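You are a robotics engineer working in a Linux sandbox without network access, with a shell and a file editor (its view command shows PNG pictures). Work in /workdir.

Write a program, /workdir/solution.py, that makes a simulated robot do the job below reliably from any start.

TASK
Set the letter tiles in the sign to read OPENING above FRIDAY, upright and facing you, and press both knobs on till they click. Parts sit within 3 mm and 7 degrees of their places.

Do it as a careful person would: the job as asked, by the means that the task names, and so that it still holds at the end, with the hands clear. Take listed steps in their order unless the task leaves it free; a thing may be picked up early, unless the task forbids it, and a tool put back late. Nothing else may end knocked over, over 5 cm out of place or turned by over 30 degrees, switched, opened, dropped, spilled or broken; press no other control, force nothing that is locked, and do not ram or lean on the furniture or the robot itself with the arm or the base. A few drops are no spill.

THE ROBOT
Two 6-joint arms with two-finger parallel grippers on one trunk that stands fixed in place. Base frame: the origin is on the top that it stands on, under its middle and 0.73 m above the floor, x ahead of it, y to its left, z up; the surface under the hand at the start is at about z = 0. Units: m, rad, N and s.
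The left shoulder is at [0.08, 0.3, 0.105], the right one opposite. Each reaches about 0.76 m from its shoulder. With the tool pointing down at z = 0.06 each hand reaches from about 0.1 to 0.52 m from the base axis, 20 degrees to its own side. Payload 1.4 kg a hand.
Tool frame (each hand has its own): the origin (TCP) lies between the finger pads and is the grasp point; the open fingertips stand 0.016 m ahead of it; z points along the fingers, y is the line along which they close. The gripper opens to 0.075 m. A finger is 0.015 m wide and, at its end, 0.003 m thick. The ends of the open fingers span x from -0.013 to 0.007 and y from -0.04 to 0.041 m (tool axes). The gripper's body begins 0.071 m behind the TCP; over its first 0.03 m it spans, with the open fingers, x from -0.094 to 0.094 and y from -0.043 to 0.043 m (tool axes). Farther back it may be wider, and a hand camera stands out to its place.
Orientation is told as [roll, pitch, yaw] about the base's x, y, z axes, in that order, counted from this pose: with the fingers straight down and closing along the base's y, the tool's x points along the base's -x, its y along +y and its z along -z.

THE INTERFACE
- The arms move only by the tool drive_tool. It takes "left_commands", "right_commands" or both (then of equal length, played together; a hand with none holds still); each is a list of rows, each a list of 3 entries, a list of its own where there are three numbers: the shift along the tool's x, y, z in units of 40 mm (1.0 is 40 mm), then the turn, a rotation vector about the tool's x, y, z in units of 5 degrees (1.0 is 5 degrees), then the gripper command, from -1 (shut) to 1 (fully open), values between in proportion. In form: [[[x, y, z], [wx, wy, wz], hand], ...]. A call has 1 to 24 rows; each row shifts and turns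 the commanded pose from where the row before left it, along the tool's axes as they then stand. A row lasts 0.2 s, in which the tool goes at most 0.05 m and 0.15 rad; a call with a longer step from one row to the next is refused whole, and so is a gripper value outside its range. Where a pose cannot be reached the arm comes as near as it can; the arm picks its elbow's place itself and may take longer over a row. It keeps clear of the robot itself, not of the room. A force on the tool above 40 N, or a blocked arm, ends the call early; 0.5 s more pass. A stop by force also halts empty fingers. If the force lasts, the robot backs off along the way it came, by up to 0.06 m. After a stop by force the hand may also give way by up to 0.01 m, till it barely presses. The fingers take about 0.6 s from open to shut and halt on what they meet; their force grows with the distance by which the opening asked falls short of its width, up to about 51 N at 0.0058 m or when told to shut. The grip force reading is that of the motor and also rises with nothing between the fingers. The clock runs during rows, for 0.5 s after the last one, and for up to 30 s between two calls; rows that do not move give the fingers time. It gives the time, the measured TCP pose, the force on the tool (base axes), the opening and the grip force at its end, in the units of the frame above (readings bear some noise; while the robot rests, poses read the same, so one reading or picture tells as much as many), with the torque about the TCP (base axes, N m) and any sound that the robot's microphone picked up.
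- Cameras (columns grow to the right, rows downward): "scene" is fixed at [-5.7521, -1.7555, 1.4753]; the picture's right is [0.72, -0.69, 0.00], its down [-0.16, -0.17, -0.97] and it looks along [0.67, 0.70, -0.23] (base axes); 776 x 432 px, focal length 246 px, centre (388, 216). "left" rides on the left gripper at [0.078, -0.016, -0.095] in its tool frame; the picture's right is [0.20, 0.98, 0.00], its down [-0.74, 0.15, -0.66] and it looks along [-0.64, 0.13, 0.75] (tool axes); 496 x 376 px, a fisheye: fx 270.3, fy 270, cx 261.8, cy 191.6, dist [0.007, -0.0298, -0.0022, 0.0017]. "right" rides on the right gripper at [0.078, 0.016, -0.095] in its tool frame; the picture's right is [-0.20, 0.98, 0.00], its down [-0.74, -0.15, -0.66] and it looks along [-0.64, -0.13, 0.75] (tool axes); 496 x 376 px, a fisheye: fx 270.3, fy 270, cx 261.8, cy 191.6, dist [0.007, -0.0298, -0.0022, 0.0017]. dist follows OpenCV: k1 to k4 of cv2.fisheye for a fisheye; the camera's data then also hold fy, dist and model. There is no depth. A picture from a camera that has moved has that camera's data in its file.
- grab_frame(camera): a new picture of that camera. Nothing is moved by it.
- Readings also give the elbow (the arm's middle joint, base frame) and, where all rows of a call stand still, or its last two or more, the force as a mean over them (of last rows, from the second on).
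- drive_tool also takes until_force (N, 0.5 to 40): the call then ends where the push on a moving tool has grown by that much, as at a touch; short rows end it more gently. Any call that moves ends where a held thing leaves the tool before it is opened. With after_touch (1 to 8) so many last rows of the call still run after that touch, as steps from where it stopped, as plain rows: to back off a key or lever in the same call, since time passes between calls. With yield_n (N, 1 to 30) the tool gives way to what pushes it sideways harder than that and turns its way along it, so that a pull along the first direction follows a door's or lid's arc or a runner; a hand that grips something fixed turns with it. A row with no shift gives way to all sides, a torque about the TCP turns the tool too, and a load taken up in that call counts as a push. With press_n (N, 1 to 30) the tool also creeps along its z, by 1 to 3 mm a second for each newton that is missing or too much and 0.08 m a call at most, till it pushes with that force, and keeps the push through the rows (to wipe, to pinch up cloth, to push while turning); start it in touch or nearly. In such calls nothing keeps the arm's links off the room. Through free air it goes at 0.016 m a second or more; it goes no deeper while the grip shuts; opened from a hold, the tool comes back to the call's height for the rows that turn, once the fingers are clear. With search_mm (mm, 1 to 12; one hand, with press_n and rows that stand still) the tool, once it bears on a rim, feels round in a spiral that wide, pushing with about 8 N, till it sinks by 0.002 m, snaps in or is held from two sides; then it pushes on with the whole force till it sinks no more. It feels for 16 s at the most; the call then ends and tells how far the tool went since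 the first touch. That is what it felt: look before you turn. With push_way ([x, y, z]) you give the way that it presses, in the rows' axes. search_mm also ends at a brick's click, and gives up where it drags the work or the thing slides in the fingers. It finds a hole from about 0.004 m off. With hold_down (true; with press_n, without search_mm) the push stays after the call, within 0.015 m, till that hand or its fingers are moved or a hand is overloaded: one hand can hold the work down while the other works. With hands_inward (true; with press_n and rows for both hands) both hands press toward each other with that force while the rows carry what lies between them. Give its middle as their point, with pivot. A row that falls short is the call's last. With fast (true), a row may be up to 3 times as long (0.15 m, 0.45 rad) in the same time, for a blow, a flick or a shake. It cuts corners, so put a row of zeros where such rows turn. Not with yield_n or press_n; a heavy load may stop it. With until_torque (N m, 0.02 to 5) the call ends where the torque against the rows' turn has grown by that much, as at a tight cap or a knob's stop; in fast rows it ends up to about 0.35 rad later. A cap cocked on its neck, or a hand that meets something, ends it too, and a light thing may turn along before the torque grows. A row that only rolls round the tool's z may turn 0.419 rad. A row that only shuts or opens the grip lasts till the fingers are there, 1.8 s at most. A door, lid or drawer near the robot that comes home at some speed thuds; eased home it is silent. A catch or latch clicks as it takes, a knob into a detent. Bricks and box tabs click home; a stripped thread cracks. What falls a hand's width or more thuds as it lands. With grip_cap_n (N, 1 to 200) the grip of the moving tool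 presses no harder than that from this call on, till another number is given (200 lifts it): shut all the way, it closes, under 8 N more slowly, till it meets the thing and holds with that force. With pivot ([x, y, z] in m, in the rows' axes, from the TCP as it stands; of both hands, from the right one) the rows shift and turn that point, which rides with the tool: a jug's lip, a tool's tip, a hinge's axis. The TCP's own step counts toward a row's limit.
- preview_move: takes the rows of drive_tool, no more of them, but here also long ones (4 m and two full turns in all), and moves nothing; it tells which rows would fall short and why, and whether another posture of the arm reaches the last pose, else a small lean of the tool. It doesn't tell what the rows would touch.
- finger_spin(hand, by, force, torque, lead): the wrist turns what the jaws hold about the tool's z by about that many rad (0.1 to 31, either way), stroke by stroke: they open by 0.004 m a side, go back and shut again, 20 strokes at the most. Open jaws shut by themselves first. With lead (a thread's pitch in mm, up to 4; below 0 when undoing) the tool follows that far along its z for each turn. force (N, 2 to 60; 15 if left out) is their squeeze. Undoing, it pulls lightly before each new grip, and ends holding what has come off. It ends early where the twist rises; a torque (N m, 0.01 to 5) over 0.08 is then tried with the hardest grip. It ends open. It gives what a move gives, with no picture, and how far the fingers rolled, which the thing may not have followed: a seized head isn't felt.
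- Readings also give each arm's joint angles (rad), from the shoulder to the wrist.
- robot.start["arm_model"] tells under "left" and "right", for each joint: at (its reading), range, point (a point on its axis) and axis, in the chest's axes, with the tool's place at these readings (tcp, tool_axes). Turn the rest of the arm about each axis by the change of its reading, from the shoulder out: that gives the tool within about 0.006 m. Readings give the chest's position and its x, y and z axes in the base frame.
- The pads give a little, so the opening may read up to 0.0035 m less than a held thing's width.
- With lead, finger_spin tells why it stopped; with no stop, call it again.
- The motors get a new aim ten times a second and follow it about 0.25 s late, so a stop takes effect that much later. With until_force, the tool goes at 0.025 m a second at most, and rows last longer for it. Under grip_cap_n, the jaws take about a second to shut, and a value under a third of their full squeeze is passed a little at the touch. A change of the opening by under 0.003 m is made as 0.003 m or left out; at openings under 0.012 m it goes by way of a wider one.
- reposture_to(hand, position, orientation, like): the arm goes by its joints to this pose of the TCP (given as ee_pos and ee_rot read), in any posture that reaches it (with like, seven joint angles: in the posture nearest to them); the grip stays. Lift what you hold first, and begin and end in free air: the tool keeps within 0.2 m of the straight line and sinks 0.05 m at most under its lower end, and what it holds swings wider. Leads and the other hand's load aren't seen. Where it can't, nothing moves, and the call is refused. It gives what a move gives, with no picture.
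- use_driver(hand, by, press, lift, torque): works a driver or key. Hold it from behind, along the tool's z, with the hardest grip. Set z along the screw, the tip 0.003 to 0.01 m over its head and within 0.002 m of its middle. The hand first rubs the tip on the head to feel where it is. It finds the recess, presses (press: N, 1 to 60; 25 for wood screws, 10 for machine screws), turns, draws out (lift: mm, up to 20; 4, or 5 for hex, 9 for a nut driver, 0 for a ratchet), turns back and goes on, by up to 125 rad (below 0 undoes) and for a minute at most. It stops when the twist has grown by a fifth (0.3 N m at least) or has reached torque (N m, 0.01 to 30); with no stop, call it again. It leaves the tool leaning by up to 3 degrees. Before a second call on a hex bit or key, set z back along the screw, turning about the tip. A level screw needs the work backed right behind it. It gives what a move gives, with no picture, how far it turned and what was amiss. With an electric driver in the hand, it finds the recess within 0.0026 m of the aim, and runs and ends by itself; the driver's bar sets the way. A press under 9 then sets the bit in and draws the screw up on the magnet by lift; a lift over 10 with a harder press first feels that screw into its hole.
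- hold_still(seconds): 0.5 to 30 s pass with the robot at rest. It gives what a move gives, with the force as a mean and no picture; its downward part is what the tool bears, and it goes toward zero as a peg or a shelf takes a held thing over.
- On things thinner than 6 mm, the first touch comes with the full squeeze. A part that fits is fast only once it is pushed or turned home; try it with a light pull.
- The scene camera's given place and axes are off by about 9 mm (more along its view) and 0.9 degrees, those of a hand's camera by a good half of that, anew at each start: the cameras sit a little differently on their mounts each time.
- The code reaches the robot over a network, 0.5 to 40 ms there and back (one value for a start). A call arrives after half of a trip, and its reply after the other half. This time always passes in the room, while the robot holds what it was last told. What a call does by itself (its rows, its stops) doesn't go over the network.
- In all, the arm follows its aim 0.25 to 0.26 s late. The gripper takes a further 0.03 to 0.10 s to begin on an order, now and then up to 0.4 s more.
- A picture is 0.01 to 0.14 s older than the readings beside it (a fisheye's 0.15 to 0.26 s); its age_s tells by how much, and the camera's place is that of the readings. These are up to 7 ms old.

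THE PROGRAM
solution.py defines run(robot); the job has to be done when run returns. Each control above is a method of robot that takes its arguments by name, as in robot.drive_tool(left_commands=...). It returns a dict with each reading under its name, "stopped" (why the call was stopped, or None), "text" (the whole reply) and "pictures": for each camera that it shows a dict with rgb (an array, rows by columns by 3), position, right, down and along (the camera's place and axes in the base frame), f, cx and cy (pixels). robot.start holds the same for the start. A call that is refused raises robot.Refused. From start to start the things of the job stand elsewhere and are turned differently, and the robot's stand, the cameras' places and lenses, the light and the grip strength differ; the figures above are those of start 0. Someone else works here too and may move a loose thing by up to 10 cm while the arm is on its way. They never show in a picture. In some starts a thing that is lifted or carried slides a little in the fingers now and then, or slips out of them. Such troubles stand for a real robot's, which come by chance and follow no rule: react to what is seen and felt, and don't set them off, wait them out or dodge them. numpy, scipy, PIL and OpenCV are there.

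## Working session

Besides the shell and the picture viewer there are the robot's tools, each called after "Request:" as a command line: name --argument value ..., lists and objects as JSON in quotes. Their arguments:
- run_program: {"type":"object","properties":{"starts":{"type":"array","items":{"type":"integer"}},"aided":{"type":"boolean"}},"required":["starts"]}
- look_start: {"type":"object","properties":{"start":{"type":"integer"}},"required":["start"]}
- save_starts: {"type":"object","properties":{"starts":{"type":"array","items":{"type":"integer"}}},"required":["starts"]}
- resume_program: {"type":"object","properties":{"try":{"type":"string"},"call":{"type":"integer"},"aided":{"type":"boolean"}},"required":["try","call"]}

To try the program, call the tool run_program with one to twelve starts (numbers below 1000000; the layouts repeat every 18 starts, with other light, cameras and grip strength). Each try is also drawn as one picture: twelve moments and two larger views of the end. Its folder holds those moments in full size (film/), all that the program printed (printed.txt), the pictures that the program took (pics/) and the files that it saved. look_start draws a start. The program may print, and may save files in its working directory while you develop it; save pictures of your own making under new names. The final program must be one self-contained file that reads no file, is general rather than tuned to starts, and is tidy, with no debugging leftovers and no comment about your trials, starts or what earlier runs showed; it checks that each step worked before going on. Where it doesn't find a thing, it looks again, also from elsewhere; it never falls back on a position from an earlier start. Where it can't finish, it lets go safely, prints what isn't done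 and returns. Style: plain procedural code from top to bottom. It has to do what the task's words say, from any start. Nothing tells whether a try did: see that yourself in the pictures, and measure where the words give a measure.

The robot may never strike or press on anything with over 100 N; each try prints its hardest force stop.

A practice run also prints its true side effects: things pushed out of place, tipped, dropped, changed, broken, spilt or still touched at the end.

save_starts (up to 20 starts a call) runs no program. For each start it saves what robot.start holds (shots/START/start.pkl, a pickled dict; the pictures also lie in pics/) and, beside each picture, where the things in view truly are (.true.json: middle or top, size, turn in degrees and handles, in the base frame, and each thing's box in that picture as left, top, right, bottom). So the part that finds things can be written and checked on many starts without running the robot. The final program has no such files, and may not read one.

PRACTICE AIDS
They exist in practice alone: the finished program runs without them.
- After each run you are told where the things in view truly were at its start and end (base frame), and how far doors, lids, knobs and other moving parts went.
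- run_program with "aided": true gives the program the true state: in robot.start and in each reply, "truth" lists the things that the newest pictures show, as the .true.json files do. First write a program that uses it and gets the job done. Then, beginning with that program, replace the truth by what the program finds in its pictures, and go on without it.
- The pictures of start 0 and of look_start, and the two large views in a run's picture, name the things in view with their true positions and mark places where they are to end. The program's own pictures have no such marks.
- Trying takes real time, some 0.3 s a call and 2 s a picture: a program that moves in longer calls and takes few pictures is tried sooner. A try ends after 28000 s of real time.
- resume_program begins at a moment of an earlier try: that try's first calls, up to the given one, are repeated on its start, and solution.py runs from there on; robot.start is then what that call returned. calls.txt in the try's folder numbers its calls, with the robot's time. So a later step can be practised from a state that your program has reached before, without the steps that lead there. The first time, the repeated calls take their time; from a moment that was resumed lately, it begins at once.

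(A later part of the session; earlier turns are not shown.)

Request:
run_program --starts '[130,132,136,137,139,140,141,142,143,144,145,146]' --aided true

```text
start 130: the program ran to its end; ended at 922 s after 559 calls; force stops 0; side effects: none; picture: runs/020_start130/film.png
truly, at the start (base frame, m): letter d tile middle [0.349, 0.382, 0.073], turned -54.0 degrees; letter n tile middle [0.38, 0.338, 0.073], turned -54.0 degrees; letter a tile middle [0.412, 0.294, 0.073], turned -54.0 degrees; letter i tile middle [0.444, 0.25, 0.073], turned -54.0 degrees; letter r tile middle [0.292, 0.341, 0.045], turned -54.0 degrees; letter g tile middle [0.324, 0.297, 0.045], turned -54.0 degrees; letter o tile middle [0.355, 0.253, 0.045], turned -54.0 degrees; letter y tile middle [0.436, -0.403, 0.073], turned -85.0 degrees; letter p tile middle [0.44, -0.457, 0.073], turned -85.0 degrees; letter i tile middle [0.449, -0.564, 0.073], turned -85.0 degrees; letter e tile middle [0.37, -0.463, 0.045], turned -85.0 degrees; letter f tile middle [0.375, -0.516, 0.045], turned -85.0 degrees; letter n tile middle [0.379, -0.57, 0.045], turned -85.0 degrees; sign knob middle [0.212, 0.0, 0.012], turned -75.0 degrees; sign knob middle [0.298, -0.262, 0.024], turned -33.0 degrees; tile holder middle [0.368, 0.295, 0.026], turned -54.0 degrees
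truly, at the end (base frame, m): letter d tile middle [0.28, -0.125, 0.045], turned -89.0 degrees; letter n tile middle [0.34, -0.099, 0.089], turned -90.0 degrees; letter a tile middle [0.28, -0.175, 0.045], turned -90.0 degrees; letter i tile middle [0.28, -0.075, 0.045], turned -90.0 degrees; letter r tile middle [0.28, -0.025, 0.045], turned -90.0 degrees; letter g tile middle [0.34, -0.25, 0.089], turned -90.0 degrees; letter o tile middle [0.34, 0.051, 0.089], turned -90.0 degrees; letter y tile middle [0.28, -0.226, 0.045], turned -90.0 degrees; letter p tile middle [0.34, 0.001, 0.089], turned -90.0 degrees; letter i tile middle [0.34, -0.15, 0.089], turned -90.0 degrees; letter e tile middle [0.34, -0.049, 0.089], turned -90.0 degrees; letter f tile middle [0.28, 0.024, 0.045], turned -90.0 degrees; letter n tile middle [0.34, -0.2, 0.089], turned -90.0 degrees; sign knob middle [0.34, -0.292, 0.123], turned 48.0 degrees; sign knob middle [0.34, 0.092, 0.123], turned 150.0 degrees; letter s tile middle [0.457, -0.51, 0.073], turned -83.0 degrees
The sign is set and both knobs have clicked.
calls 559 real 1816 cpu 120

start 132: the program ran to its end; ended at 838 s after 520 calls; force stops 0; side effects: none; picture: runs/020_start132/film.png
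truly, at the start (base frame, m): letter d tile middle [0.291, 0.66, 0.073], turned -94.0 degrees; letter n tile middle [0.287, 0.606, 0.073], turned -94.0 degrees; letter a tile middle [0.283, 0.552, 0.073], turned -94.0 degrees; letter i tile middle [0.279, 0.498, 0.073], turned -94.0 degrees; letter r tile middle [0.221, 0.665, 0.045], turned -94.0 degrees; letter g tile middle [0.217, 0.611, 0.045], turned -94.0 degrees; letter o tile middle [0.213, 0.557, 0.045], turned -94.0 degrees; letter y tile middle [0.481, -0.127, 0.073], turned -125.0 degrees; letter p tile middle [0.45, -0.171, 0.073], turned -125.0 degrees; letter i tile middle [0.387, -0.259, 0.073], turned -125.0 degrees; letter e tile middle [0.392, -0.131, 0.045], turned -125.0 degrees; letter f tile middle [0.361, -0.175, 0.045], turned -125.0 degrees; letter n tile middle [0.33, -0.219, 0.045], turned -125.0 degrees; sign knob middle [0.414, 0.401, 0.012], turned 21.0 degrees; sign knob middle [0.417, 0.173, 0.012], turned 41.0 degrees; letter s tile middle [0.418, -0.215, 0.073], turned -125.0 degrees
truly, at the end (base frame, m): letter d tile middle [0.28, 0.176, 0.045], turned -90.0 degrees; letter n tile middle [0.34, 0.201, 0.089], turned -90.0 degrees; letter a tile middle [0.28, 0.126, 0.045], turned -90.0 degrees; letter i tile middle [0.28, 0.224, 0.045], turned -90.0 degrees; letter r tile middle [0.28, 0.275, 0.045], turned -90.0 degrees; letter g tile middle [0.34, 0.051, 0.089], turned -90.0 degrees; letter o tile middle [0.34, 0.35, 0.089], turned -90.0 degrees; letter y tile middle [0.28, 0.075, 0.045], turned -90.0 degrees; letter p tile middle [0.34, 0.3, 0.089], turned -90.0 degrees; letter i tile middle [0.34, 0.15, 0.089], turned -91.0 degrees; letter e tile middle [0.34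, 0.251, 0.089], turned -90.0 degrees; letter f tile middle [0.28, 0.326, 0.045], turned -90.0 degrees; letter n tile middle [0.34, 0.099, 0.089], turned -90.0 degrees; sign knob middle [0.34, 0.008, 0.123], turned 38.0 degrees; sign knob middle [0.34, 0.392, 0.123], turned 137.0 degrees; tile holder middle [0.252, 0.582, 0.026], turned -94.0 degrees
The sign is set and both knobs have clicked.
calls 520 real 1643 cpu 110

start 136: the program ran to its end; ended at 985 s after 612 calls; force stops 0; side effects: none; picture: runs/020_start136/film.png
truly, at the start (base frame, m): letter d tile middle [0.318, 0.28, 0.073], turned -127.0 degrees; letter n tile middle [0.285, 0.237, 0.073], turned -127.0 degrees; letter a tile middle [0.253, 0.194, 0.073], turned -127.0 degrees; letter i tile middle [0.22, 0.151, 0.073], turned -127.0 degrees; letter r tile middle [0.262, 0.322, 0.045], turned -127.0 degrees; letter g tile middle [0.23, 0.279, 0.045], turned -127.0 degrees; letter o tile middle [0.197, 0.236, 0.045], turned -127.0 degrees; letter y tile middle [0.261, -0.458, 0.073], turned -70.0 degrees; letter p tile middle [0.279, -0.509, 0.073], turned -70.0 degrees; letter i tile middle [0.316, -0.61, 0.073], turned -70.0 degrees; letter e tile middle [0.214, -0.533, 0.045], turned -70.0 degrees; letter f tile middle [0.232, -0.583, 0.045], turned -70.0 degrees; letter n tile middle [0.25, -0.634, 0.045], turned -70.0 degrees; sign knob middle [0.429, 0.025, 0.012], turned 14.0 degrees; sign knob middle [0.398, -0.255, 0.012], turned 114.0 degrees; tile holder middle [0.241, 0.236, 0.026], turned -127.0 degrees
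truly, at the end (base frame, m): letter d tile middle [0.28, -0.176, 0.045], turned -90.0 degrees; letter n tile middle [0.34, -0.15, 0.089], turned -90.0 degrees; letter a tile middle [0.28, -0.224, 0.045], turned -90.0 degrees; letter i tile middle [0.28, -0.125, 0.045], turned -90.0 degrees; letter r tile middle [0.28, -0.076, 0.045], turned -90.0 degrees; letter g tile middle [0.34, -0.301, 0.089], turned -90.0 degrees; letter o tile middle [0.34, 0.0, 0.089], turned -90.0 degrees; letter y tile middle [0.28, -0.275, 0.045], turned -90.0 degrees; letter p tile middle [0.34, -0.051, 0.089], turned -90.0 degrees; letter i tile middle [0.34, -0.201, 0.089], turned -90.0 degrees; letter e tile middle [0.34, -0.1, 0.089], turned -90.0 degrees; letter f tile middle [0.28, -0.026, 0.045], turned -90.0 degrees; letter n tile middle [0.34, -0.25, 0.089], turned -90.0 degrees; sign knob middle [0.34, 0.042, 0.123], turned 143.0 degrees; sign knob middle [0.34, -0.342, 0.123], turned 46.0 degrees; letter s tile middle [0.298, -0.56, 0.073], turned -70.0 degrees
The sign is set and both knobs have clicked.
calls 612 real 1922 cpu 143

start 137: the program ran to its end; ended at 754 s after 469 calls; force stops 0; side effects: none; picture: runs/020_start137/film.png
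truly, at the start (base frame, m): letter d tile middle [0.479, 0.297, 0.073], turned -104.0 degrees; letter n tile middle [0.466, 0.245, 0.073], turned -104.0 degrees; letter a tile middle [0.453, 0.192, 0.073], turned -104.0 degrees; letter i tile middle [0.44, 0.14, 0.073], turned -104.0 degrees; letter r tile middle [0.411, 0.314, 0.045], turned -104.0 degrees; letter g tile middle [0.398, 0.261, 0.045], turned -104.0 degrees; letter o tile middle [0.385, 0.209, 0.045], turned -104.0 degrees; letter y tile middle [0.471, -0.253, 0.073], turned -83.0 degrees; letter p tile middle [0.477, -0.307, 0.073], turned -83.0 degrees; letter i tile middle [0.489, -0.414, 0.073], turned -83.0 degrees; letter e tile middle [0.407, -0.315, 0.045], turned -83.0 degrees; letter f tile middle [0.413, -0.369, 0.045], turned -83.0 degrees; letter n tile middle [0.42, -0.422, 0.045], turned -83.0 degrees; sign knob middle [0.416, 0.039, 0.012], turned 5.0 degrees; sign knob middle [0.428, -0.579, 0.012], turned -161.0 degrees; tile holder middle [0.425, 0.227, 0.026], turned -104.0 degrees
truly, at the end (base frame, m): letter d tile middle [0.28, -0.126, 0.045], turned -90.0 degrees; letter n tile middle [0.34, -0.099, 0.089], turned -90.0 degrees; letter a tile middle [0.28, -0.175, 0.045], turned -90.0 degrees; letter i tile middle [0.28, -0.076, 0.045], turned -90.0 degrees; letter r tile middle [0.28, -0.026, 0.045], turned -90.0 degrees; letter g tile middle [0.34, -0.251, 0.089], turned -90.0 degrees; letter o tile middle [0.34, 0.049, 0.089], turned -90.0 degrees; letter y tile middle [0.28, -0.225, 0.045], turned -90.0 degrees; letter p tile middle [0.34, -0.001, 0.089], turned -90.0 degrees; letter i tile middle [0.34, -0.15, 0.089], turned -90.0 degrees; letter e tile middle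 [0.34, -0.05, 0.089], turned -90.0 degrees; letter f tile middle [0.28, 0.026, 0.045], turned -90.0 degrees; letter n tile middle [0.34, -0.2, 0.089], turned -90.0 degrees; sign knob middle [0.34, 0.092, 0.123], turned 35.0 degrees; sign knob middle [0.34, -0.292, 0.123], turned 85.0 degrees; letter s tile middle [0.483, -0.361, 0.073], turned -83.0 degrees
The sign is set and both knobs have clicked.
calls 469 real 1476 cpu 108

start 139: the program ran to its end; ended at 837 s after 505 calls; force stops 0; side effects: none; picture: runs/020_start139/film.png
truly, at the start (base frame, m): letter d tile middle [0.342, 0.227, 0.073], turned -108.0 degrees; letter n tile middle [0.325, 0.176, 0.073], turned -108.0 degrees; letter a tile middle [0.309, 0.125, 0.073], turned -108.0 degrees; letter i tile middle [0.292, 0.073, 0.073], turned -108.0 degrees; letter r tile middle [0.275, 0.249, 0.045], turned -108.0 degrees; letter g tile middle [0.259, 0.197, 0.045], turned -108.0 degrees; letter o tile middle [0.242, 0.146, 0.045], turned -108.0 degrees; letter y tile middle [0.503, -0.467, 0.073], turned -100.0 degrees; letter p tile middle [0.494, -0.52, 0.073], turned -100.0 degrees; letter i tile middle [0.475, -0.627, 0.073], turned -100.0 degrees; letter e tile middle [0.425, -0.508, 0.045], turned -100.0 degrees; letter f tile middle [0.415, -0.561, 0.045], turned -100.0 degrees; letter n tile middle [0.406, -0.614, 0.045], turned -100.0 degrees; sign knob middle [0.39, -0.176, 0.012], turned -141.0 degrees; sign knob middle [0.311, -0.296, 0.024], turned -21.0 degrees; tile holder middle [0.284, 0.161, 0.026], turned -108.0 degrees
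truly, at the end (base frame, m): letter d tile middle [0.28, -0.225, 0.045], turned -90.0 degrees; letter n tile middle [0.34, -0.201, 0.089], turned -90.0 degrees; letter a tile middle [0.28, -0.275, 0.045], turned -90.0 degrees; letter i tile middle [0.28, -0.175, 0.045], turned -90.0 degrees; letter r tile middle [0.28, -0.125, 0.045], turned -90.0 degrees; letter g tile middle [0.34, -0.349, 0.089], turned -90.0 degrees; letter o tile middle [0.34, -0.051, 0.089], turned -90.0 degrees; letter y tile middle [0.28, -0.326, 0.045], turned -89.0 degrees; letter p tile middle [0.34, -0.101, 0.089], turned -90.0 degrees; letter i tile middle [0.34, -0.249, 0.089], turned -90.0 degrees; letter e tile middle [0.34, -0.15, 0.089], turned -90.0 degrees; letter f tile middle [0.28, -0.076, 0.045], turned -90.0 degrees; letter n tile middle [0.34, -0.301, 0.089], turned -90.0 degrees; sign knob middle [0.34, -0.008, 0.123], turned 139.0 degrees; sign knob middle [0.34, -0.392, 0.123], turned 33.0 degrees; letter s tile middle [0.485, -0.574, 0.073], turned -100.0 degrees
The sign is set and both knobs have clicked.
calls 505 real 1590 cpu 106

start 140: the program ran to its end; ended at 747 s after 444 calls; force stops 0; side effects: none; picture: runs/020_start140/film.png
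truly, at the start (base frame, m): letter d tile middle [0.466, 0.42, 0.073], turned -87.0 degrees; letter n tile middle [0.468, 0.366, 0.073], turned -87.0 degrees; letter a tile middle [0.471, 0.312, 0.073], turned -87.0 degrees; letter i tile middle [0.473, 0.258, 0.073], turned -87.0 degrees; letter r tile middle [0.396, 0.417, 0.045], turned -87.0 degrees; letter g tile middle [0.398, 0.363, 0.045], turned -87.0 degrees; letter o tile middle [0.401, 0.309, 0.045], turned -87.0 degrees; letter y tile middle [0.525, -0.218, 0.073], turned -110.0 degrees; letter p tile middle [0.506, -0.268, 0.073], turned -110.0 degrees; letter i tile middle [0.469, -0.37, 0.073], turned -110.0 degrees; letter e tile middle [0.44, -0.244, 0.045], turned -110.0 degrees; letter f tile middle [0.422, -0.295, 0.045], turned -110.0 degrees; letter n tile middle [0.403, -0.345, 0.045], turned -110.0 degrees; sign knob middle [0.367, 0.218, 0.012], turned -82.0 degrees; letter s tile middle [0.487, -0.319, 0.073], turned -110.0 degrees; tile holder middle [0.434, 0.337, 0.026], turned -87.0 degrees
truly, at the end (base frame, m): letter d tile middle [0.28, -0.026, 0.045], turned -89.0 degrees; letter n tile middle [0.34, 0.0, 0.089], turned -90.0 degrees; letter a tile middle [0.28, -0.076, 0.045], turned -90.0 degrees; letter i tile middle [0.28, 0.026, 0.045], turned -90.0 degrees; letter r tile middle [0.28, 0.075, 0.045], turned -90.0 degrees; letter g tile middle [0.34, -0.15, 0.089], turned -90.0 degrees; letter o tile middle [0.34, 0.15, 0.089], turned -90.0 degrees; letter y tile middle [0.28, -0.125, 0.045], turned -91.0 degrees; letter p tile middle [0.34, 0.099, 0.089], turned -90.0 degrees; letter i tile middle [0.34, -0.05, 0.089], turned -90.0 degrees; letter e tile middle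 [0.34, 0.05, 0.089], turned -90.0 degrees; letter f tile middle [0.28, 0.124, 0.045], turned -90.0 degrees; letter n tile middle [0.34, -0.1, 0.089], turned -89.0 degrees; sign knob middle [0.34, 0.192, 0.123], turned 53.0 degrees; sign knob middle [0.34, -0.192, 0.123], turned 137.0 degrees; tile holder middle [0.435, 0.337, 0.026], turned -87.0 degrees
The sign is set and both knobs have clicked.
calls 444 real 1478 cpu 107

start 141: the program ran to its end; ended at 840 s after 505 calls; force stops 0; side effects: none; picture: runs/020_start141/film.png
truly, at the start (base frame, m): letter d tile middle [0.302, 0.658, 0.073], turned -92.0 degrees; letter n tile middle [0.301, 0.604, 0.073], turned -92.0 degrees; letter a tile middle [0.299, 0.55, 0.073], turned -92.0 degrees; letter i tile middle [0.297, 0.497, 0.073], turned -92.0 degrees; letter r tile middle [0.232, 0.661, 0.045], turned -92.0 degrees; letter g tile middle [0.231, 0.607, 0.045], turned -92.0 degrees; letter o tile middle [0.229, 0.553, 0.045], turned -92.0 degrees; letter y tile middle [0.279, -0.076, 0.073], turned -67.0 degrees; letter p tile middle [0.3, -0.126, 0.073], turned -67.0 degrees; letter i tile middle [0.342, -0.225, 0.073], turned -67.0 degrees; letter e tile middle [0.235, -0.153, 0.045], turned -67.0 degrees; letter f tile middle [0.256, -0.203, 0.045], turned -67.0 degrees; letter n tile middle [0.277, -0.252, 0.045], turned -67.0 degrees; sign knob middle [0.445, 0.213, 0.012], turned -138.0 degrees; sign knob middle [0.472, -0.062, 0.012], turned -108.0 degrees; letter s tile middle [0.321, -0.175, 0.073], turned -67.0 degrees
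truly, at the end (base frame, m): letter d tile middle [0.28, 0.176, 0.045], turned -90.0 degrees; letter n tile middle [0.34, 0.2, 0.089], turned -90.0 degrees; letter a tile middle [0.28, 0.125, 0.045], turned -90.0 degrees; letter i tile middle [0.28, 0.224, 0.045], turned -90.0 degrees; letter r tile middle [0.28, 0.274, 0.045], turned -90.0 degrees; letter g tile middle [0.34, 0.049, 0.09], turned -90.0 degrees; letter o tile middle [0.34, 0.349, 0.089], turned -90.0 degrees; letter y tile middle [0.28, 0.076, 0.045], turned -91.0 degrees; letter p tile middle [0.34, 0.3, 0.089], turned -90.0 degrees; letter i tile middle [0.34, 0.151, 0.089], turned -89.0 degrees; letter e tile middle [0.34, 0.25, 0.089], turned -90.0 degrees; letter f tile middle [0.28, 0.324, 0.045], turned -89.0 degrees; letter n tile middle [0.34, 0.1, 0.089], turned -90.0 degrees; sign knob middle [0.34, 0.008, 0.123], turned 37.0 degrees; sign knob middle [0.34, 0.392, 0.123], turned 140.0 degrees; tile holder middle [0.266, 0.578, 0.026], turned -91.0 degrees
The sign is set and both knobs have clicked.
calls 505 real 1643 cpu 115

start 142: the program ran to its end; ended at 719 s after 405 calls; force stops 0; side effects: none; picture: runs/020_start142/film.png
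truly, at the start (base frame, m): letter d tile middle [0.402, 0.428, 0.073], turned -82.0 degrees; letter n tile middle [0.409, 0.374, 0.073], turned -82.0 degrees; letter a tile middle [0.417, 0.321, 0.073], turned -82.0 degrees; letter i tile middle [0.424, 0.268, 0.073], turned -82.0 degrees; letter r tile middle [0.333, 0.418, 0.045], turned -82.0 degrees; letter g tile middle [0.34, 0.365, 0.045], turned -82.0 degrees; letter o tile middle [0.347, 0.311, 0.045], turned -82.0 degrees; letter y tile middle [0.509, -0.196, 0.073], turned -126.0 degrees; letter p tile middle [0.477, -0.24, 0.073], turned -126.0 degrees; letter i tile middle [0.41, -0.325, 0.073], turned -126.0 degrees; letter e tile middle [0.421, -0.199, 0.045], turned -126.0 degrees; letter f tile middle [0.389, -0.243, 0.045], turned -126.0 degrees; letter n tile middle [0.358, -0.287, 0.045], turned -126.0 degrees; sign knob middle [0.344, 0.497, 0.012], turned -140.0 degrees; sign knob middle [0.313, 0.008, 0.024], turned -5.0 degrees; letter s tile middle [0.446, -0.284, 0.073], turned -126.0 degrees
truly, at the end (base frame, m): letter d tile middle [0.28, -0.026, 0.045], turned -90.0 degrees; letter n tile middle [0.34, 0.0, 0.089], turned -90.0 degrees; letter a tile middle [0.28, -0.075, 0.045], turned -90.0 degrees; letter i tile middle [0.28, 0.024, 0.045], turned -90.0 degrees; letter r tile middle [0.28, 0.075, 0.045], turned -90.0 degrees; letter g tile middle [0.34, -0.151, 0.089], turned -90.0 degrees; letter o tile middle [0.34, 0.149, 0.089], turned -90.0 degrees; letter y tile middle [0.28, -0.126, 0.045], turned -90.0 degrees; letter p tile middle [0.34, 0.1, 0.089], turned -90.0 degrees; letter i tile middle [0.34, -0.049, 0.089], turned -90.0 degrees; letter e tile middle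 [0.34, 0.049, 0.089], turned -90.0 degrees; letter f tile middle [0.28, 0.124, 0.045], turned -90.0 degrees; letter n tile middle [0.34, -0.101, 0.089], turned -90.0 degrees; sign knob middle [0.34, 0.192, 0.123], turned 42.0 degrees; sign knob middle [0.313, 0.008, 0.024], turned -5.0 degrees; tile holder middle [0.38, 0.343, 0.026], turned -83.0 degrees
Not done: the second knob is not pressed on
calls 405 real 1414 cpu 125

start 143: the simulator could not run this start; take another

start 144: the program ran to its end; ended at 762 s after 468 calls; force stops 0; side effects: none; picture: runs/020_start144/film.png
truly, at the start (base frame, m): letter d tile middle [0.288, 0.147, 0.073], turned -115.0 degrees; letter y tile middle [0.438, -0.493, 0.073], turned -117.0 degrees; letter p tile middle [0.413, -0.541, 0.073], turned -117.0 degrees; letter i tile middle [0.364, -0.638, 0.073], turned -117.0 degrees; letter e tile middle [0.351, -0.509, 0.045], turned -117.0 degrees; letter f tile middle [0.326, -0.558, 0.045], turned -117.0 degrees; letter n tile middle [0.302, -0.606, 0.045], turned -117.0 degrees; sign knob middle [0.464, 0.139, 0.012], turned -102.0 degrees; sign knob middle [0.225, -0.204, 0.012], turned -161.0 degrees; tile holder middle [0.221, 0.089, 0.026], turned -115.0 degrees; tile holder middle [0.37, -0.549, 0.026], turned -117.0 degrees; sign drawing middle [0.642, 0.112, 0.133], turned -87.0 degrees; letter s tile middle [0.389, -0.589, 0.073], turned -117.0 degrees; letter carton middle [0.65, -0.6, 0.04], turned -84.0 degrees
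truly, at the end (base frame, m): letter d tile middle [0.28, -0.224, 0.045], turned -90.0 degrees; letter n tile middle [0.34, -0.2, 0.089], turned -90.0 degrees; letter a tile middle [0.28, -0.274, 0.045], turned -90.0 degrees; letter i tile middle [0.28, -0.175, 0.045], turned -90.0 degrees; letter r tile middle [0.28, -0.125, 0.045], turned -90.0 degrees; letter g tile middle [0.34, -0.349, 0.089], turned -90.0 degrees; letter o tile middle [0.34, -0.051, 0.089], turned -90.0 degrees; letter y tile middle [0.28, -0.325, 0.045], turned -90.0 degrees; letter p tile middle [0.34, -0.101, 0.089], turned -90.0 degrees; letter i tile middle [0.34, -0.25, 0.089], turned -90.0 degrees; letter e tile middle [0.34, -0.151, 0.089], turned -90.0 degrees; letter f tile middle [0.28, -0.075, 0.045], turned -90.0 degrees; letter n tile middle [0.34, -0.3, 0.089], turned -90.0 degrees; sign knob middle [0.34, -0.392, 0.123], turned 46.0 degrees; sign knob middle [0.34, -0.008, 0.123], turned 134.0 degrees; letter s tile middle [0.391, -0.591, 0.073], turned -118.0 degrees
The sign is set and both knobs have clicked.
calls 468 real 1520 cpu 114

start 145: the program ran to its end; ended at 1020 s after 629 calls; force stops 0; side effects: none; picture: runs/020_start145/film.png
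truly, at the start (base frame, m): letter n tile middle [0.434, 0.341, 0.073], turned -124.0 degrees; letter a tile middle [0.409, 0.294, 0.073], turned -124.0 degrees; letter i tile middle [0.379, 0.249, 0.073], turned -124.0 degrees; letter r tile middle [0.411, 0.422, 0.045], turned -124.0 degrees; letter g tile middle [0.381, 0.377, 0.045], turned -124.0 degrees; letter o tile middle [0.351, 0.333, 0.045], turned -124.0 degrees; letter y tile middle [0.509, -0.243, 0.073], turned -117.0 degrees; letter p tile middle [0.485, -0.291, 0.073], turned -117.0 degrees; letter i tile middle [0.437, -0.388, 0.073], turned -117.0 degrees; letter e tile middle [0.423, -0.26, 0.045], turned -117.0 degrees; letter f tile middle [0.398, -0.308, 0.045], turned -117.0 degrees; letter n tile middle [0.374, -0.357, 0.045], turned -117.0 degrees; sign knob middle [0.427, 0.009, 0.012], turned -77.0 degrees; sign knob middle [0.237, -0.364, 0.012], turned -68.0 degrees; letter s tile middle [0.461, -0.34, 0.073], turned -117.0 degrees; tile holder middle [0.395, 0.336, 0.026], turned -124.0 degrees
truly, at the end (base frame, m): letter d tile middle [0.28, -0.025, 0.045], turned -89.0 degrees; letter n tile middle [0.34, 0.0, 0.089], turned -90.0 degrees; letter a tile middle [0.28, -0.075, 0.045], turned -90.0 degrees; letter i tile middle [0.28, 0.025, 0.045], turned -90.0 degrees; letter r tile middle [0.28, 0.075, 0.045], turned -90.0 degrees; letter g tile middle [0.34, -0.151, 0.089], turned -90.0 degrees; letter o tile middle [0.34, 0.149, 0.089], turned -90.0 degrees; letter y tile middle [0.28, -0.126, 0.045], turned -90.0 degrees; letter p tile middle [0.34, 0.1, 0.089], turned -90.0 degrees; letter i tile middle [0.34, -0.05, 0.089], turned -90.0 degrees; letter e tile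 middle [0.34, 0.049, 0.089], turned -90.0 degrees; letter f tile middle [0.28, 0.125, 0.045], turned -90.0 degrees; letter n tile middle [0.34, -0.101, 0.089], turned -90.0 degrees; sign knob middle [0.34, -0.192, 0.123], turned 139.0 degrees; sign knob middle [0.34, 0.192, 0.123], turned 52.0 degrees; letter s tile middle [0.464, -0.341, 0.073], turned -116.0 degrees
The sign is set and both knobs have clicked.
calls 629 real 1986 cpu 145

start 146: the program ran to its end; ended at 1381 s after 770 calls; force stops 0; side effects: none; picture: runs/020_start146/film.png
truly, at the start (base frame, m): letter d tile middle [0.3, 0.33, 0.073], turned -94.0 degrees; letter n tile middle [0.296, 0.275, 0.073], turned -95.0 degrees; letter a tile middle [0.292, 0.221, 0.073], turned -95.0 degrees; letter i tile middle [0.287, 0.168, 0.073], turned -95.0 degrees; letter r tile middle [0.23, 0.335, 0.045], turned -95.0 degrees; letter g tile middle [0.226, 0.281, 0.045], turned -95.0 degrees; letter o tile middle [0.222, 0.227, 0.045], turned -95.0 degrees; letter y tile middle [0.28, -0.401, 0.073], turned -80.0 degrees; letter i tile middle [0.307, -0.56, 0.073], turned -80.0 degrees; letter e tile middle [0.22, -0.466, 0.045], turned -80.0 degrees; letter f tile middle [0.229, -0.519, 0.045], turned -80.0 degrees; letter n tile middle [0.238, -0.572, 0.045], turned -80.0 degrees; sign knob middle [0.334, 0.43, 0.012], turned -45.0 degrees; letter s tile middle [0.298, -0.507, 0.073], turned -80.0 degrees; tile holder middle [0.259, -0.487, 0.026], turned -80.0 degrees; tile holder middle [0.259, 0.251, 0.026], turned -95.0 degrees
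truly, at the end (base frame, m): letter d tile middle [0.28, -0.125, 0.045], turned -90.0 degrees; letter n tile middle [0.34, -0.099, 0.089], turned -90.0 degrees; letter a tile middle [0.28, -0.175, 0.045], turned -90.0 degrees; letter i tile middle [0.28, -0.075, 0.045], turned -90.0 degrees; letter r tile middle [0.28, -0.025, 0.045], turned -90.0 degrees; letter g tile middle [0.34, -0.249, 0.089], turned -90.0 degrees; letter o tile middle [0.34, 0.05, 0.089], turned -90.0 degrees; letter y tile middle [0.28, -0.225, 0.045], turned -90.0 degrees; letter p tile middle [0.34, -0.001, 0.089], turned -90.0 degrees; letter i tile middle [0.34, -0.151, 0.089], turned -90.0 degrees; letter e tile middle [0.34, -0.05, 0.089], turned -90.0 degrees; letter f tile middle [0.28, 0.025, 0.045], turned -90.0 degrees; letter n tile middle [0.34, -0.201, 0.089], turned -89.0 degrees; sign knob middle [0.34, 0.092, 0.123], turned 44.0 degrees; letter s tile middle [0.298, -0.507, 0.073], turned -80.0 degrees; tile holder middle [0.259, -0.487, 0.026], turned -80.0 degrees
Not done: the second knob is not pressed on
calls 770 real 2499 cpu 283
```

```bash
cd /workdir; ls; wc -l src/*.py; grep -v "   move" runs/020_start142/log.txt | cut -c1-220 | head -150
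```

```text
dev
pics
runs
shots
solution.py
src
src_bak_016
src_bak_017
src_bak_018
src_bak_020
start0
v
   167 src/p1_base.py
   103 src/p2_shapes.py
   185 src/p3_vision.py
   153 src/p4_filter.py
   116 src/p5_find.py
   129 src/p6_room.py
   397 src/p7_move.py
   176 src/p7s_survey.py
   113 src/p7t_loose.py
   112 src/p8_plan.py
   266 src/p9_tiles.py
   380 src/p9k_knobs.py
   118 src/pz_run.py
  2415 total
  36 loose the first knob 72 0.86 0.49 1.00 65 0.31 [336.6 498.4 12.4] [-0.63 0.77 0.11]
  36 loose the second knob 72 0.82 0.40 0.98 66 1.36 [305.0 -1.2 24.5] [-0.10 -0.99 0.10]
  41 inspected left [1.00 1.00 1.00 0.82 1.00 1.00 0.81] [1.00 1.00 1.00 0.82 1.00 1.00 0.81] [0.98 0.96 0.87 0.79 0.99 0.73 0.66]
  44 inspected right [0.83 1.00 1.00 1.00 0.83 1.00 1.00] [0.83 1.00 1.00 1.00 0.83 1.00 1.00] [0.93 0.93 0.74 0.70 0.88 0.99 0.97]
  44 letters DNAIRGOYP-IEFN [0.80 0.87 0.85 0.98 0.79 0.85 0.90 0.94 0.81 0.81 0.97 0.68 0.79 0.90]
  44 PRINT the second knob: to a better place with the right hand
  44 (3, -18, 10, 14) [154.0 -450.0 12.5]
  47 loose the second knob 10 0.51 0.20 0.47 58 1.54 [302.6 -2.0 24.2] [0.13 -0.99 0.10]
  47 PRINT the second knob is not where it was; trying anew
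  48 loose the second knob 0
  52 loose the second knob 9 0.87 0.43 0.98 43 0.19 [303.3 -2.0 24.7] [-0.11 -0.99 0.10]
  52 PRINT the second knob: to a better place with the left hand
  52 (3.2, -18, -10, 7) [197.2 452.8 12.5]
  54 loose the second knob 19 0.55 0.24 0.64 55 0.13 [303.8 -1.7 26.0] [-0.09 -0.99 0.11]
  56 loose the second knob 19 0.54 0.22 0.50 62 0.01 [303.6 -1.8 26.4] [-0.10 -0.99 0.11]
  56 PRINT the second knob is not where it was; trying anew
  57 loose the second knob 0
  59 loose the second knob 9 0.87 0.43 0.98 46 0.16 [303.1 -2.1 24.4] [-0.12 -0.99 0.10]
  59 PRINT the second knob: to a better place with the right hand
  59 (3, -18, 10, 14) [171.0 -50.0 12.5]
  63 loose the second knob 19 0.54 0.18 0.49 55 1.12 [303.0 -1.8 24.5] [0.11 -0.99 0.11]
  63 PRINT the second knob is not where it was; trying anew
  64 PRINT tile G: from left 2.2 to sign 1.7 with the left hand
  68 pick left tile G [1.9 0.4 -1.2] 0.82 0.23 [-0.03 0.03 -0.01]
  70 pick left tile G [-1.6 -0.2 0.5] 0.76 0.23
  76 seat left tile G sign 1.7 [0.6 -5.0 90.4] [-1.4 -12.5 -0.1] 0.88 0.98 0.75 2.44 0.68 0.21 0.21 -1.06
  78 seat left tile G sign 1.7 [-1.1 1.1 21.0] [-5.2 0.7 -0.1] 0.89 0.95 0.75 2.53 0.24 0.35 0.36 -0.90
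  78   hover [1.1 4.4 0.4 0.8] [-5.2 0.7 -0.1 -1.1 1.1 21.0]
  79   hover [0.2 1.3 1.1 0.2] [-5.8 0.5 -0.3 -0.1 -1.9 21.9]
  80   entered [-1.5 0.5 8.5] [-3.5 0.0 -0.6] [-3.2 5.1 -2.9]
  81   pushed [-0.9 1.6 -0.6 -1.9 0.1 0.5] [-3.1 6.1 -3.1]
  85 left tile G [-0.31 -0.07 -0.04] [-0.05 0.53 -0.48] 0.95
  85 PRINT tile P: from right 1.2 to sign 1.2 with the right hand
  88 pick right tile P [-1.8 3.4 2.0] 0.76 0.27 [-0.0 -2.5 0.9]
  90 pick right tile P [0.52 0.46 0.23] 0.87 0.31
  95 seat right tile P sign 1.2 [-1.4 -1.7 90.0] [0.5 -11.4 0.0] 0.93 0.90 0.75 2.87 0.37 0.27 0.28 0.69
  97 seat right tile P sign 1.2 [3.4 2.4 20.1] [5.6 0.2 0.1] 0.97 0.86 0.75 2.67 0.44 0.35 0.36 0.75
  97   hover [3.4 1.0 0.8 0.4] [5.6 0.2 0.1 3.4 2.4 20.1]
  98   hover [0.94 0.45 0.18 0.14] [6.1 0.7 0.4 0.8 3.8 20.9]
  99   entered [-1.1 -0.6 8.0] [3.6 0.1 0.1] [-2.2 -4.2 -1.9]
 100   pushed [0.7 2.0 0.4 -1.9 -0.6 -0.4] [-3.9 -4.2 -2.3]
 104 left tile P [-0.25 -0.06 -0.05] [-0.3 0.4 1.2] 0.98
 104 PRINT tile F: from right 2.2 to sign 2.1 with the right hand
 106 pick right tile F [-1.4 -0.3 -0.5] 0.99 0.31 [-0.04 -0.10 0.02]
 108 pick right tile F [-0.3 -1.1 0.1] 0.83 0.22
 114 seat right tile F sign 2.1 [3.7 3.6 90.9] [0.8 -1.0 -0.1] 0.99 0.94 0.50 2.59 0.42 0.30 0.30 0.02
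 116 seat right tile F sign 2.1 [3.5 -1.4 24.3] [-5.5 -0.6 -0.3] 0.98 0.87 0.75 2.53 0.39 0.41 0.41 0.05
 116   hover [3.6 1.5 3.5 0.5] [-5.5 -0.6 -0.3 3.5 -1.4 24.3]
 117   hover [1.7 1.0 1.1 0.1] [-6.1 0.2 0.0 -1.7 -2.2 22.0]
 118   hover [0.2 0.1 1.1 0.4] [-6.4 -0.3 -0.1 0.1 -3.1 22.0]
 119   entered [0.5 -0.4 6.2] [-3.4 0.3 0.1] [2.5 3.6 0.3]
 120   pushed [0.2 -1.3 -0.4 0.6 -0.2 0.3] [2.2 5.0 -0.2]
 124 left tile F [-0.34 0.02 -0.09] [0.05 0.26 0.27] 0.99
 124 PRINT tile E: from right 2.1 to sign 1.3 with the right hand
 126 pick right tile E [-0.2 -3.8 -0.2] 0.90 0.31 [-0.01 -0.34 -0.43]
 128 pick right tile E [-0.3 -2.3 -2.3] 0.73 0.26
 133 seat right tile E sign 1.3 [-0.3 -4.2 87.9] [-0.0 -4.1 -0.0] 0.91 0.91 0.75 3.06 0.28 0.24 0.24 0.55
 136 seat right tile E sign 1.3 [0.8 -1.8 21.4] [4.9 0.5 0.1] 0.97 0.84 0.75 2.92 0.20 0.33 0.35 1.30
 136   hover [0.8 5.0 0.9 1.1] [4.9 0.5 0.1 0.8 -1.8 21.4]
 137   hover [0.90 0.67 0.39 0.01] [6.0 0.8 0.7 -0.6 2.6 21.3]
 138   entered [-1.2 -1.3 7.0] [3.4 0.2 0.0] [-3.1 -2.6 -1.7]
 139   pushed [1.0 2.2 -0.2 -2.1 -0.8 0.4] [-2.6 -3.9 -1.7]
 143 left tile E [0.05 -0.03 -0.20] [0.33 0.21 -0.00] 1.00
 143 PRINT tile A: from left 1.3 to sign 2.5 with the left hand
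 146 pick left tile A [-3.0 0.9 -2.1] 0.91 0.28 [0.03 -0.11 -0.23]
 148 pick left tile A [-2.6 -1.1 -0.5] 0.66 0.25
 149 pick left tile A [0.36 -0.52 -0.77] 0.66 0.25
 154 seat left tile A sign 2.5 [-2.4 -1.8 88.9] [-0.6 -1.9 -0.6] 0.99 0.98 0.50 1.35 0.30 0.51 0.51 -0.28
 156 seat left tile A sign 2.5 [-0.6 2.3 23.0] [5.6 -0.1 -0.0] 0.96 0.82 0.75 1.72 0.55 0.54 0.55 -0.56
 156   hover [0.6 0.8 2.1 0.4] [5.6 -0.1 -0.0 -0.6 2.3 23.0]
 157   entered [-0.5 1.3 5.9] [3.6 0.3 -0.2] [1.6 -4.2 0.6]
 158   pushed [0.0 -1.4 0.2 -0.3 1.9 1.7] [1.9 -4.5 1.3]
 162 left tile A [-0.30 0.02 -0.42] [-0.08 0.70 -0.28] 1.00
 162 PRINT tile N: from left 1.2 to sign 1.4 with the left hand
 164 pick left tile N [-1.3 2.6 -0.2] 0.81 0.35 [0.01 0.24 -0.35]
 166 pick left tile N [-3.1 -1.5 -3.8] 0.49 0.25
 167 pick left tile N [-1.6 -0.4 -1.5] 0.49 0.25
 172 seat left tile N sign 1.4 [-2.5 -5.1 87.8] [-0.5 -7.7 -0.5] 0.99 0.82 0.75 1.64 0.38 0.37 0.37 -0.28
 175 seat left tile N sign 1.4 [-0.2 3.4 22.6] [6.3 -0.3 0.3] 0.99 0.79 0.50 1.41 0.48 0.46 0.45 0.58
 175   hover [0.3 0.3 1.6 0.3] [6.3 -0.3 0.3 -0.2 3.4 22.6]
 176   entered [-0.9 0.5 8.0] [3.5 0.2 0.2] [3.6 -4.2 0.8]
 177   pushed [0.5 -2.4 -0.0 -0.6 1.1 0.9] [2.2 -3.1 2.0]
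 181 left tile N [0.07 0.24 -0.98] [-0.61 0.28 -0.41] 0.93
 181 PRINT tile D: from left 1.1 to sign 2.4 with the left hand
 183 pick left tile D [-1.2 2.7 -0.9] 0.81 0.35 [-0.04 -0.03 0.01]
 185 pick left tile D [-4.3 -1.3 0.7] 0.57 0.26
 186 pick left tile D [0.83 -0.45 0.91] 0.57 0.26
 192 seat left tile D sign 2.4 [0.9 1.0 87.2] [-0.14 -0.10 -0.05] 1.00 0.95 0.50 1.17 0.19 0.39 0.39 -0.11
 195 seat left tile D sign 2.4 [0.1 0.6 20.9] [-5.3 0.1 -0.2] 0.89 0.93 0.75 1.49 0.22 0.41 0.40 1.04
 195   hover [0.2 3.9 0.3 0.7] [-5.3 0.1 -0.2 0.1 0.6 20.9]
 196   hover [0.20 0.87 0.29 0.03] [-6.0 0.2 -0.3 0.1 -2.4 21.2]
 197   entered [-0.7 1.4 6.6] [-3.0 0.3 0.0] [-2.2 2.0 -1.9]
 198   pushed [-0.9 1.7 0.1 -1.4 0.2 2.2] [-2.4 3.4 1.0]
 202 left tile D [-0.15 -0.16 -0.03] [0.68 0.50 -0.19] 0.99
 202 PRINT tile I: from right 1.4 to sign 1.5 with the right hand
 206 pick right tile I [0.7 1.7 -0.6] 0.76 0.36 [0.1 -10.8 0.2]
 208 pick right tile I [0.3 -3.6 -0.0] 0.59 0.26
 209 pick right tile I [-0.15 0.37 -0.86] 0.59 0.26
 214 seat right tile I sign 1.5 [0.5 -3.5 88.7] [-0.2 -4.3 -0.3] 1.00 0.93 0.75 2.02 0.23 0.29 0.30 0.01
 217 seat right tile I sign 1.5 [1.1 2.9 19.8] [6.1 0.3 0.1] 0.98 0.82 0.75 2.32 0.24 0.32 0.32 0.17
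 217   hover [1.1 0.5 1.1 0.1] [6.1 0.3 0.1 1.1 2.9 19.8]
 218   hover [0.4 1.1 0.1 0.6] [6.6 0.4 -0.2 0.3 4.4 21.0]
 219   entered [0.1 1.6 8.1] [3.7 -0.2 0.1] [-1.5 -1.6 -2.6]
 220   pushed [0.9 -1.0 0.4 0.2 -0.0 1.3] [-1.4 -1.8 -1.3]
 224 left tile I [-0.24 0.10 -0.04] [-0.40 0.09 0.40] 0.98
 224 PRINT tile I: from left 1.4 to sign 2.3 with the left hand
 227 pick left tile I [0.52 0.18 -0.66] 0.70 0.35 [-0.07 -0.15 -0.76]
 229 pick left tile I [-1.5 -1.1 0.9] 0.59 0.26
 234 seat left tile I sign 2.3 [-1.7 1.1 87.5] [-0.02 -0.15 -0.51] 1.00 0.92 0.50 0.91 0.17 0.41 0.42 -0.28
 237 seat left tile I sign 2.3 [0.2 -2.3 23.2] [-5.3 0.1 -0.1] 0.91 0.92 1.00 1.13 0.17 0.39 0.38 0.42
 237   hover [0.3 0.8 2.3 0.7] [-5.3 0.1 -0.1 0.2 -2.3 23.2]
 238   entered [0.4 2.5 7.7] [-3.2 -0.0 -0.1] [-1.8 1.4 -1.7]
 239   pushed [-0.2 -1.3 -0.1 1.2 1.3 1.8] [-2.2 2.3 -1.0]
 243 left tile I [-0.17 -0.06 -0.06] [0.29 0.56 -0.42] 1.00
 243 PRINT tile N: from right 2.3 to sign 1.6 with the right hand
 247 pick right tile N [-0.7 1.9 -0.2] 1.00 0.47 [-0.01 -0.18 0.43]
 249 pick right tile N [-0.3 -3.1 -0.9] 0.70 0.33
 254 seat right tile N sign 1.6 [-2.5 -1.1 88.3] [-0.6 -1.8 0.1] 1.00 0.81 0.75 1.91 0.15 0.27 0.26 -0.03
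 257 seat right tile N sign 1.6 [-2.3 -4.2 22.3] [-5.8 0.4 0.2] 0.97 0.66 0.75 1.76 0.23 0.28 0.29 0.38
 257   hover [2.4 1.1 1.2 0.2] [-5.8 0.4 0.2 -2.3 -4.2 22.3]
 258   hover [0.46 0.14 0.30 0.12] [-6.1 0.4 -0.2 0.4 -3.4 21.3]
 259   entered [0.1 -0.5 7.2] [-3.4 0.1 0.1] [2.0 3.1 0.9]
 260   pushed [-0.07 -0.05 0.10 -0.29 -0.72 -0.02] [1.8 2.9 0.3]
 264 left tile N [0.28 -0.12 -0.77] [0.27 -0.28 -0.01] 0.95
 264 PRINT tile R: from left 2.1 to sign 2.2 with the left hand
 267 pick left tile R [1.7 -1.6 -3.2] 0.74 0.28 [-0.02 -0.64 0.51]
 269 pick left tile R [-3.3 0.5 -1.9] 0.34 0.19
 270 pick left tile R [-0.18 -0.39 -0.77] 0.34 0.19
 275 seat left tile R sign 2.2 [-1.1 -0.3 89.5] [0.01 -0.34 0.00] 0.89 0.95 0.50 1.40 0.23 0.36 0.36 -0.11
 278 seat left tile R sign 2.2 [-1.4 3.3 22.2] [6.1 0.2 -0.1] 0.91 0.91 0.75 1.31 0.39 0.42 0.42 -0.87
 278   hover [1.4 0.1 1.2 0.1] [6.1 0.2 -0.1 -1.4 3.3 22.2]
 279   hover [0.37 0.51 0.12 0.70] [6.7 0.3 -0.0 -0.3 3.8 21.2]
 280   entered [-0.0 1.1 8.4] [3.6 0.4 0.6] [1.0 -1.8 1.3]
 281   pushed [0.19 -0.10 0.17 -0.34 0.66 -0.02] [0.8 -2.3 0.8]
 285 left tile R [0.11 0.11 -0.81] [0.17 0.94 -0.20] 0.98
 285 PRINT tile O: from left 2.3 to sign 1.1 with the left hand
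 287 pick left tile O [0.6 -1.2 -2.7] 0.52 0.24 [-0.10 -0.23 -0.12]
 289 pick left tile O [-1.1 1.1 -0.5] 0.34 0.21
 294 seat left tile O sign 1.1 [-1.9 2.7 87.5] [-0.0 -2.0 0.3] 0.97 0.82 0.75 2.24 0.27 0.33 0.34 -0.56
 297 seat left tile O sign 1.1 [1.7 -2.6 22.4] [-5.3 0.3 -0.0] 0.98 0.85 0.75 2.13 0.18 0.38 0.38 0.05
 297   hover [1.7 0.6 1.4 0.7] [-5.3 0.3 -0.0 1.7 -2.6 22.4]
 298   hover [0.28 0.53 0.08 0.34] [-5.7 0.6 0.1 -0.3 -2.8 21.0]
 299   entered [-2.5 -1.3 16.2] [-4.1 -0.0 -0.2] [-2.8 0.4 2.6]
 300   blocked 16.84 0.00
 302 seat left tile O sign 1.1 [-0.9 -1.2 21.8] [-5.6 0.3 -0.0] 0.89 0.85 0.75 2.14 0.23 0.37 0.37 0.08
 302   hover [0.9 2.0 1.0 0.4] [-5.6 0.3 -0.0 -0.9 -1.2 21.8]
 303   hover [0.9 0.9 2.5 0.0] [-6.0 0.2 -0.0 0.9 -2.7 18.5]
 304   entered [0.4 3.0 6.6] [-3.1 0.3 -0.0] [-2.3 1.0 -2.6]
 305   pushed [0.8 0.3 0.1 0.2 2.2 0.8] [-2.5 2.5 -1.6]
 309 left tile O [-0.29 0.10 -0.72] [-0.73 0.08 -0.34] 0.85
```

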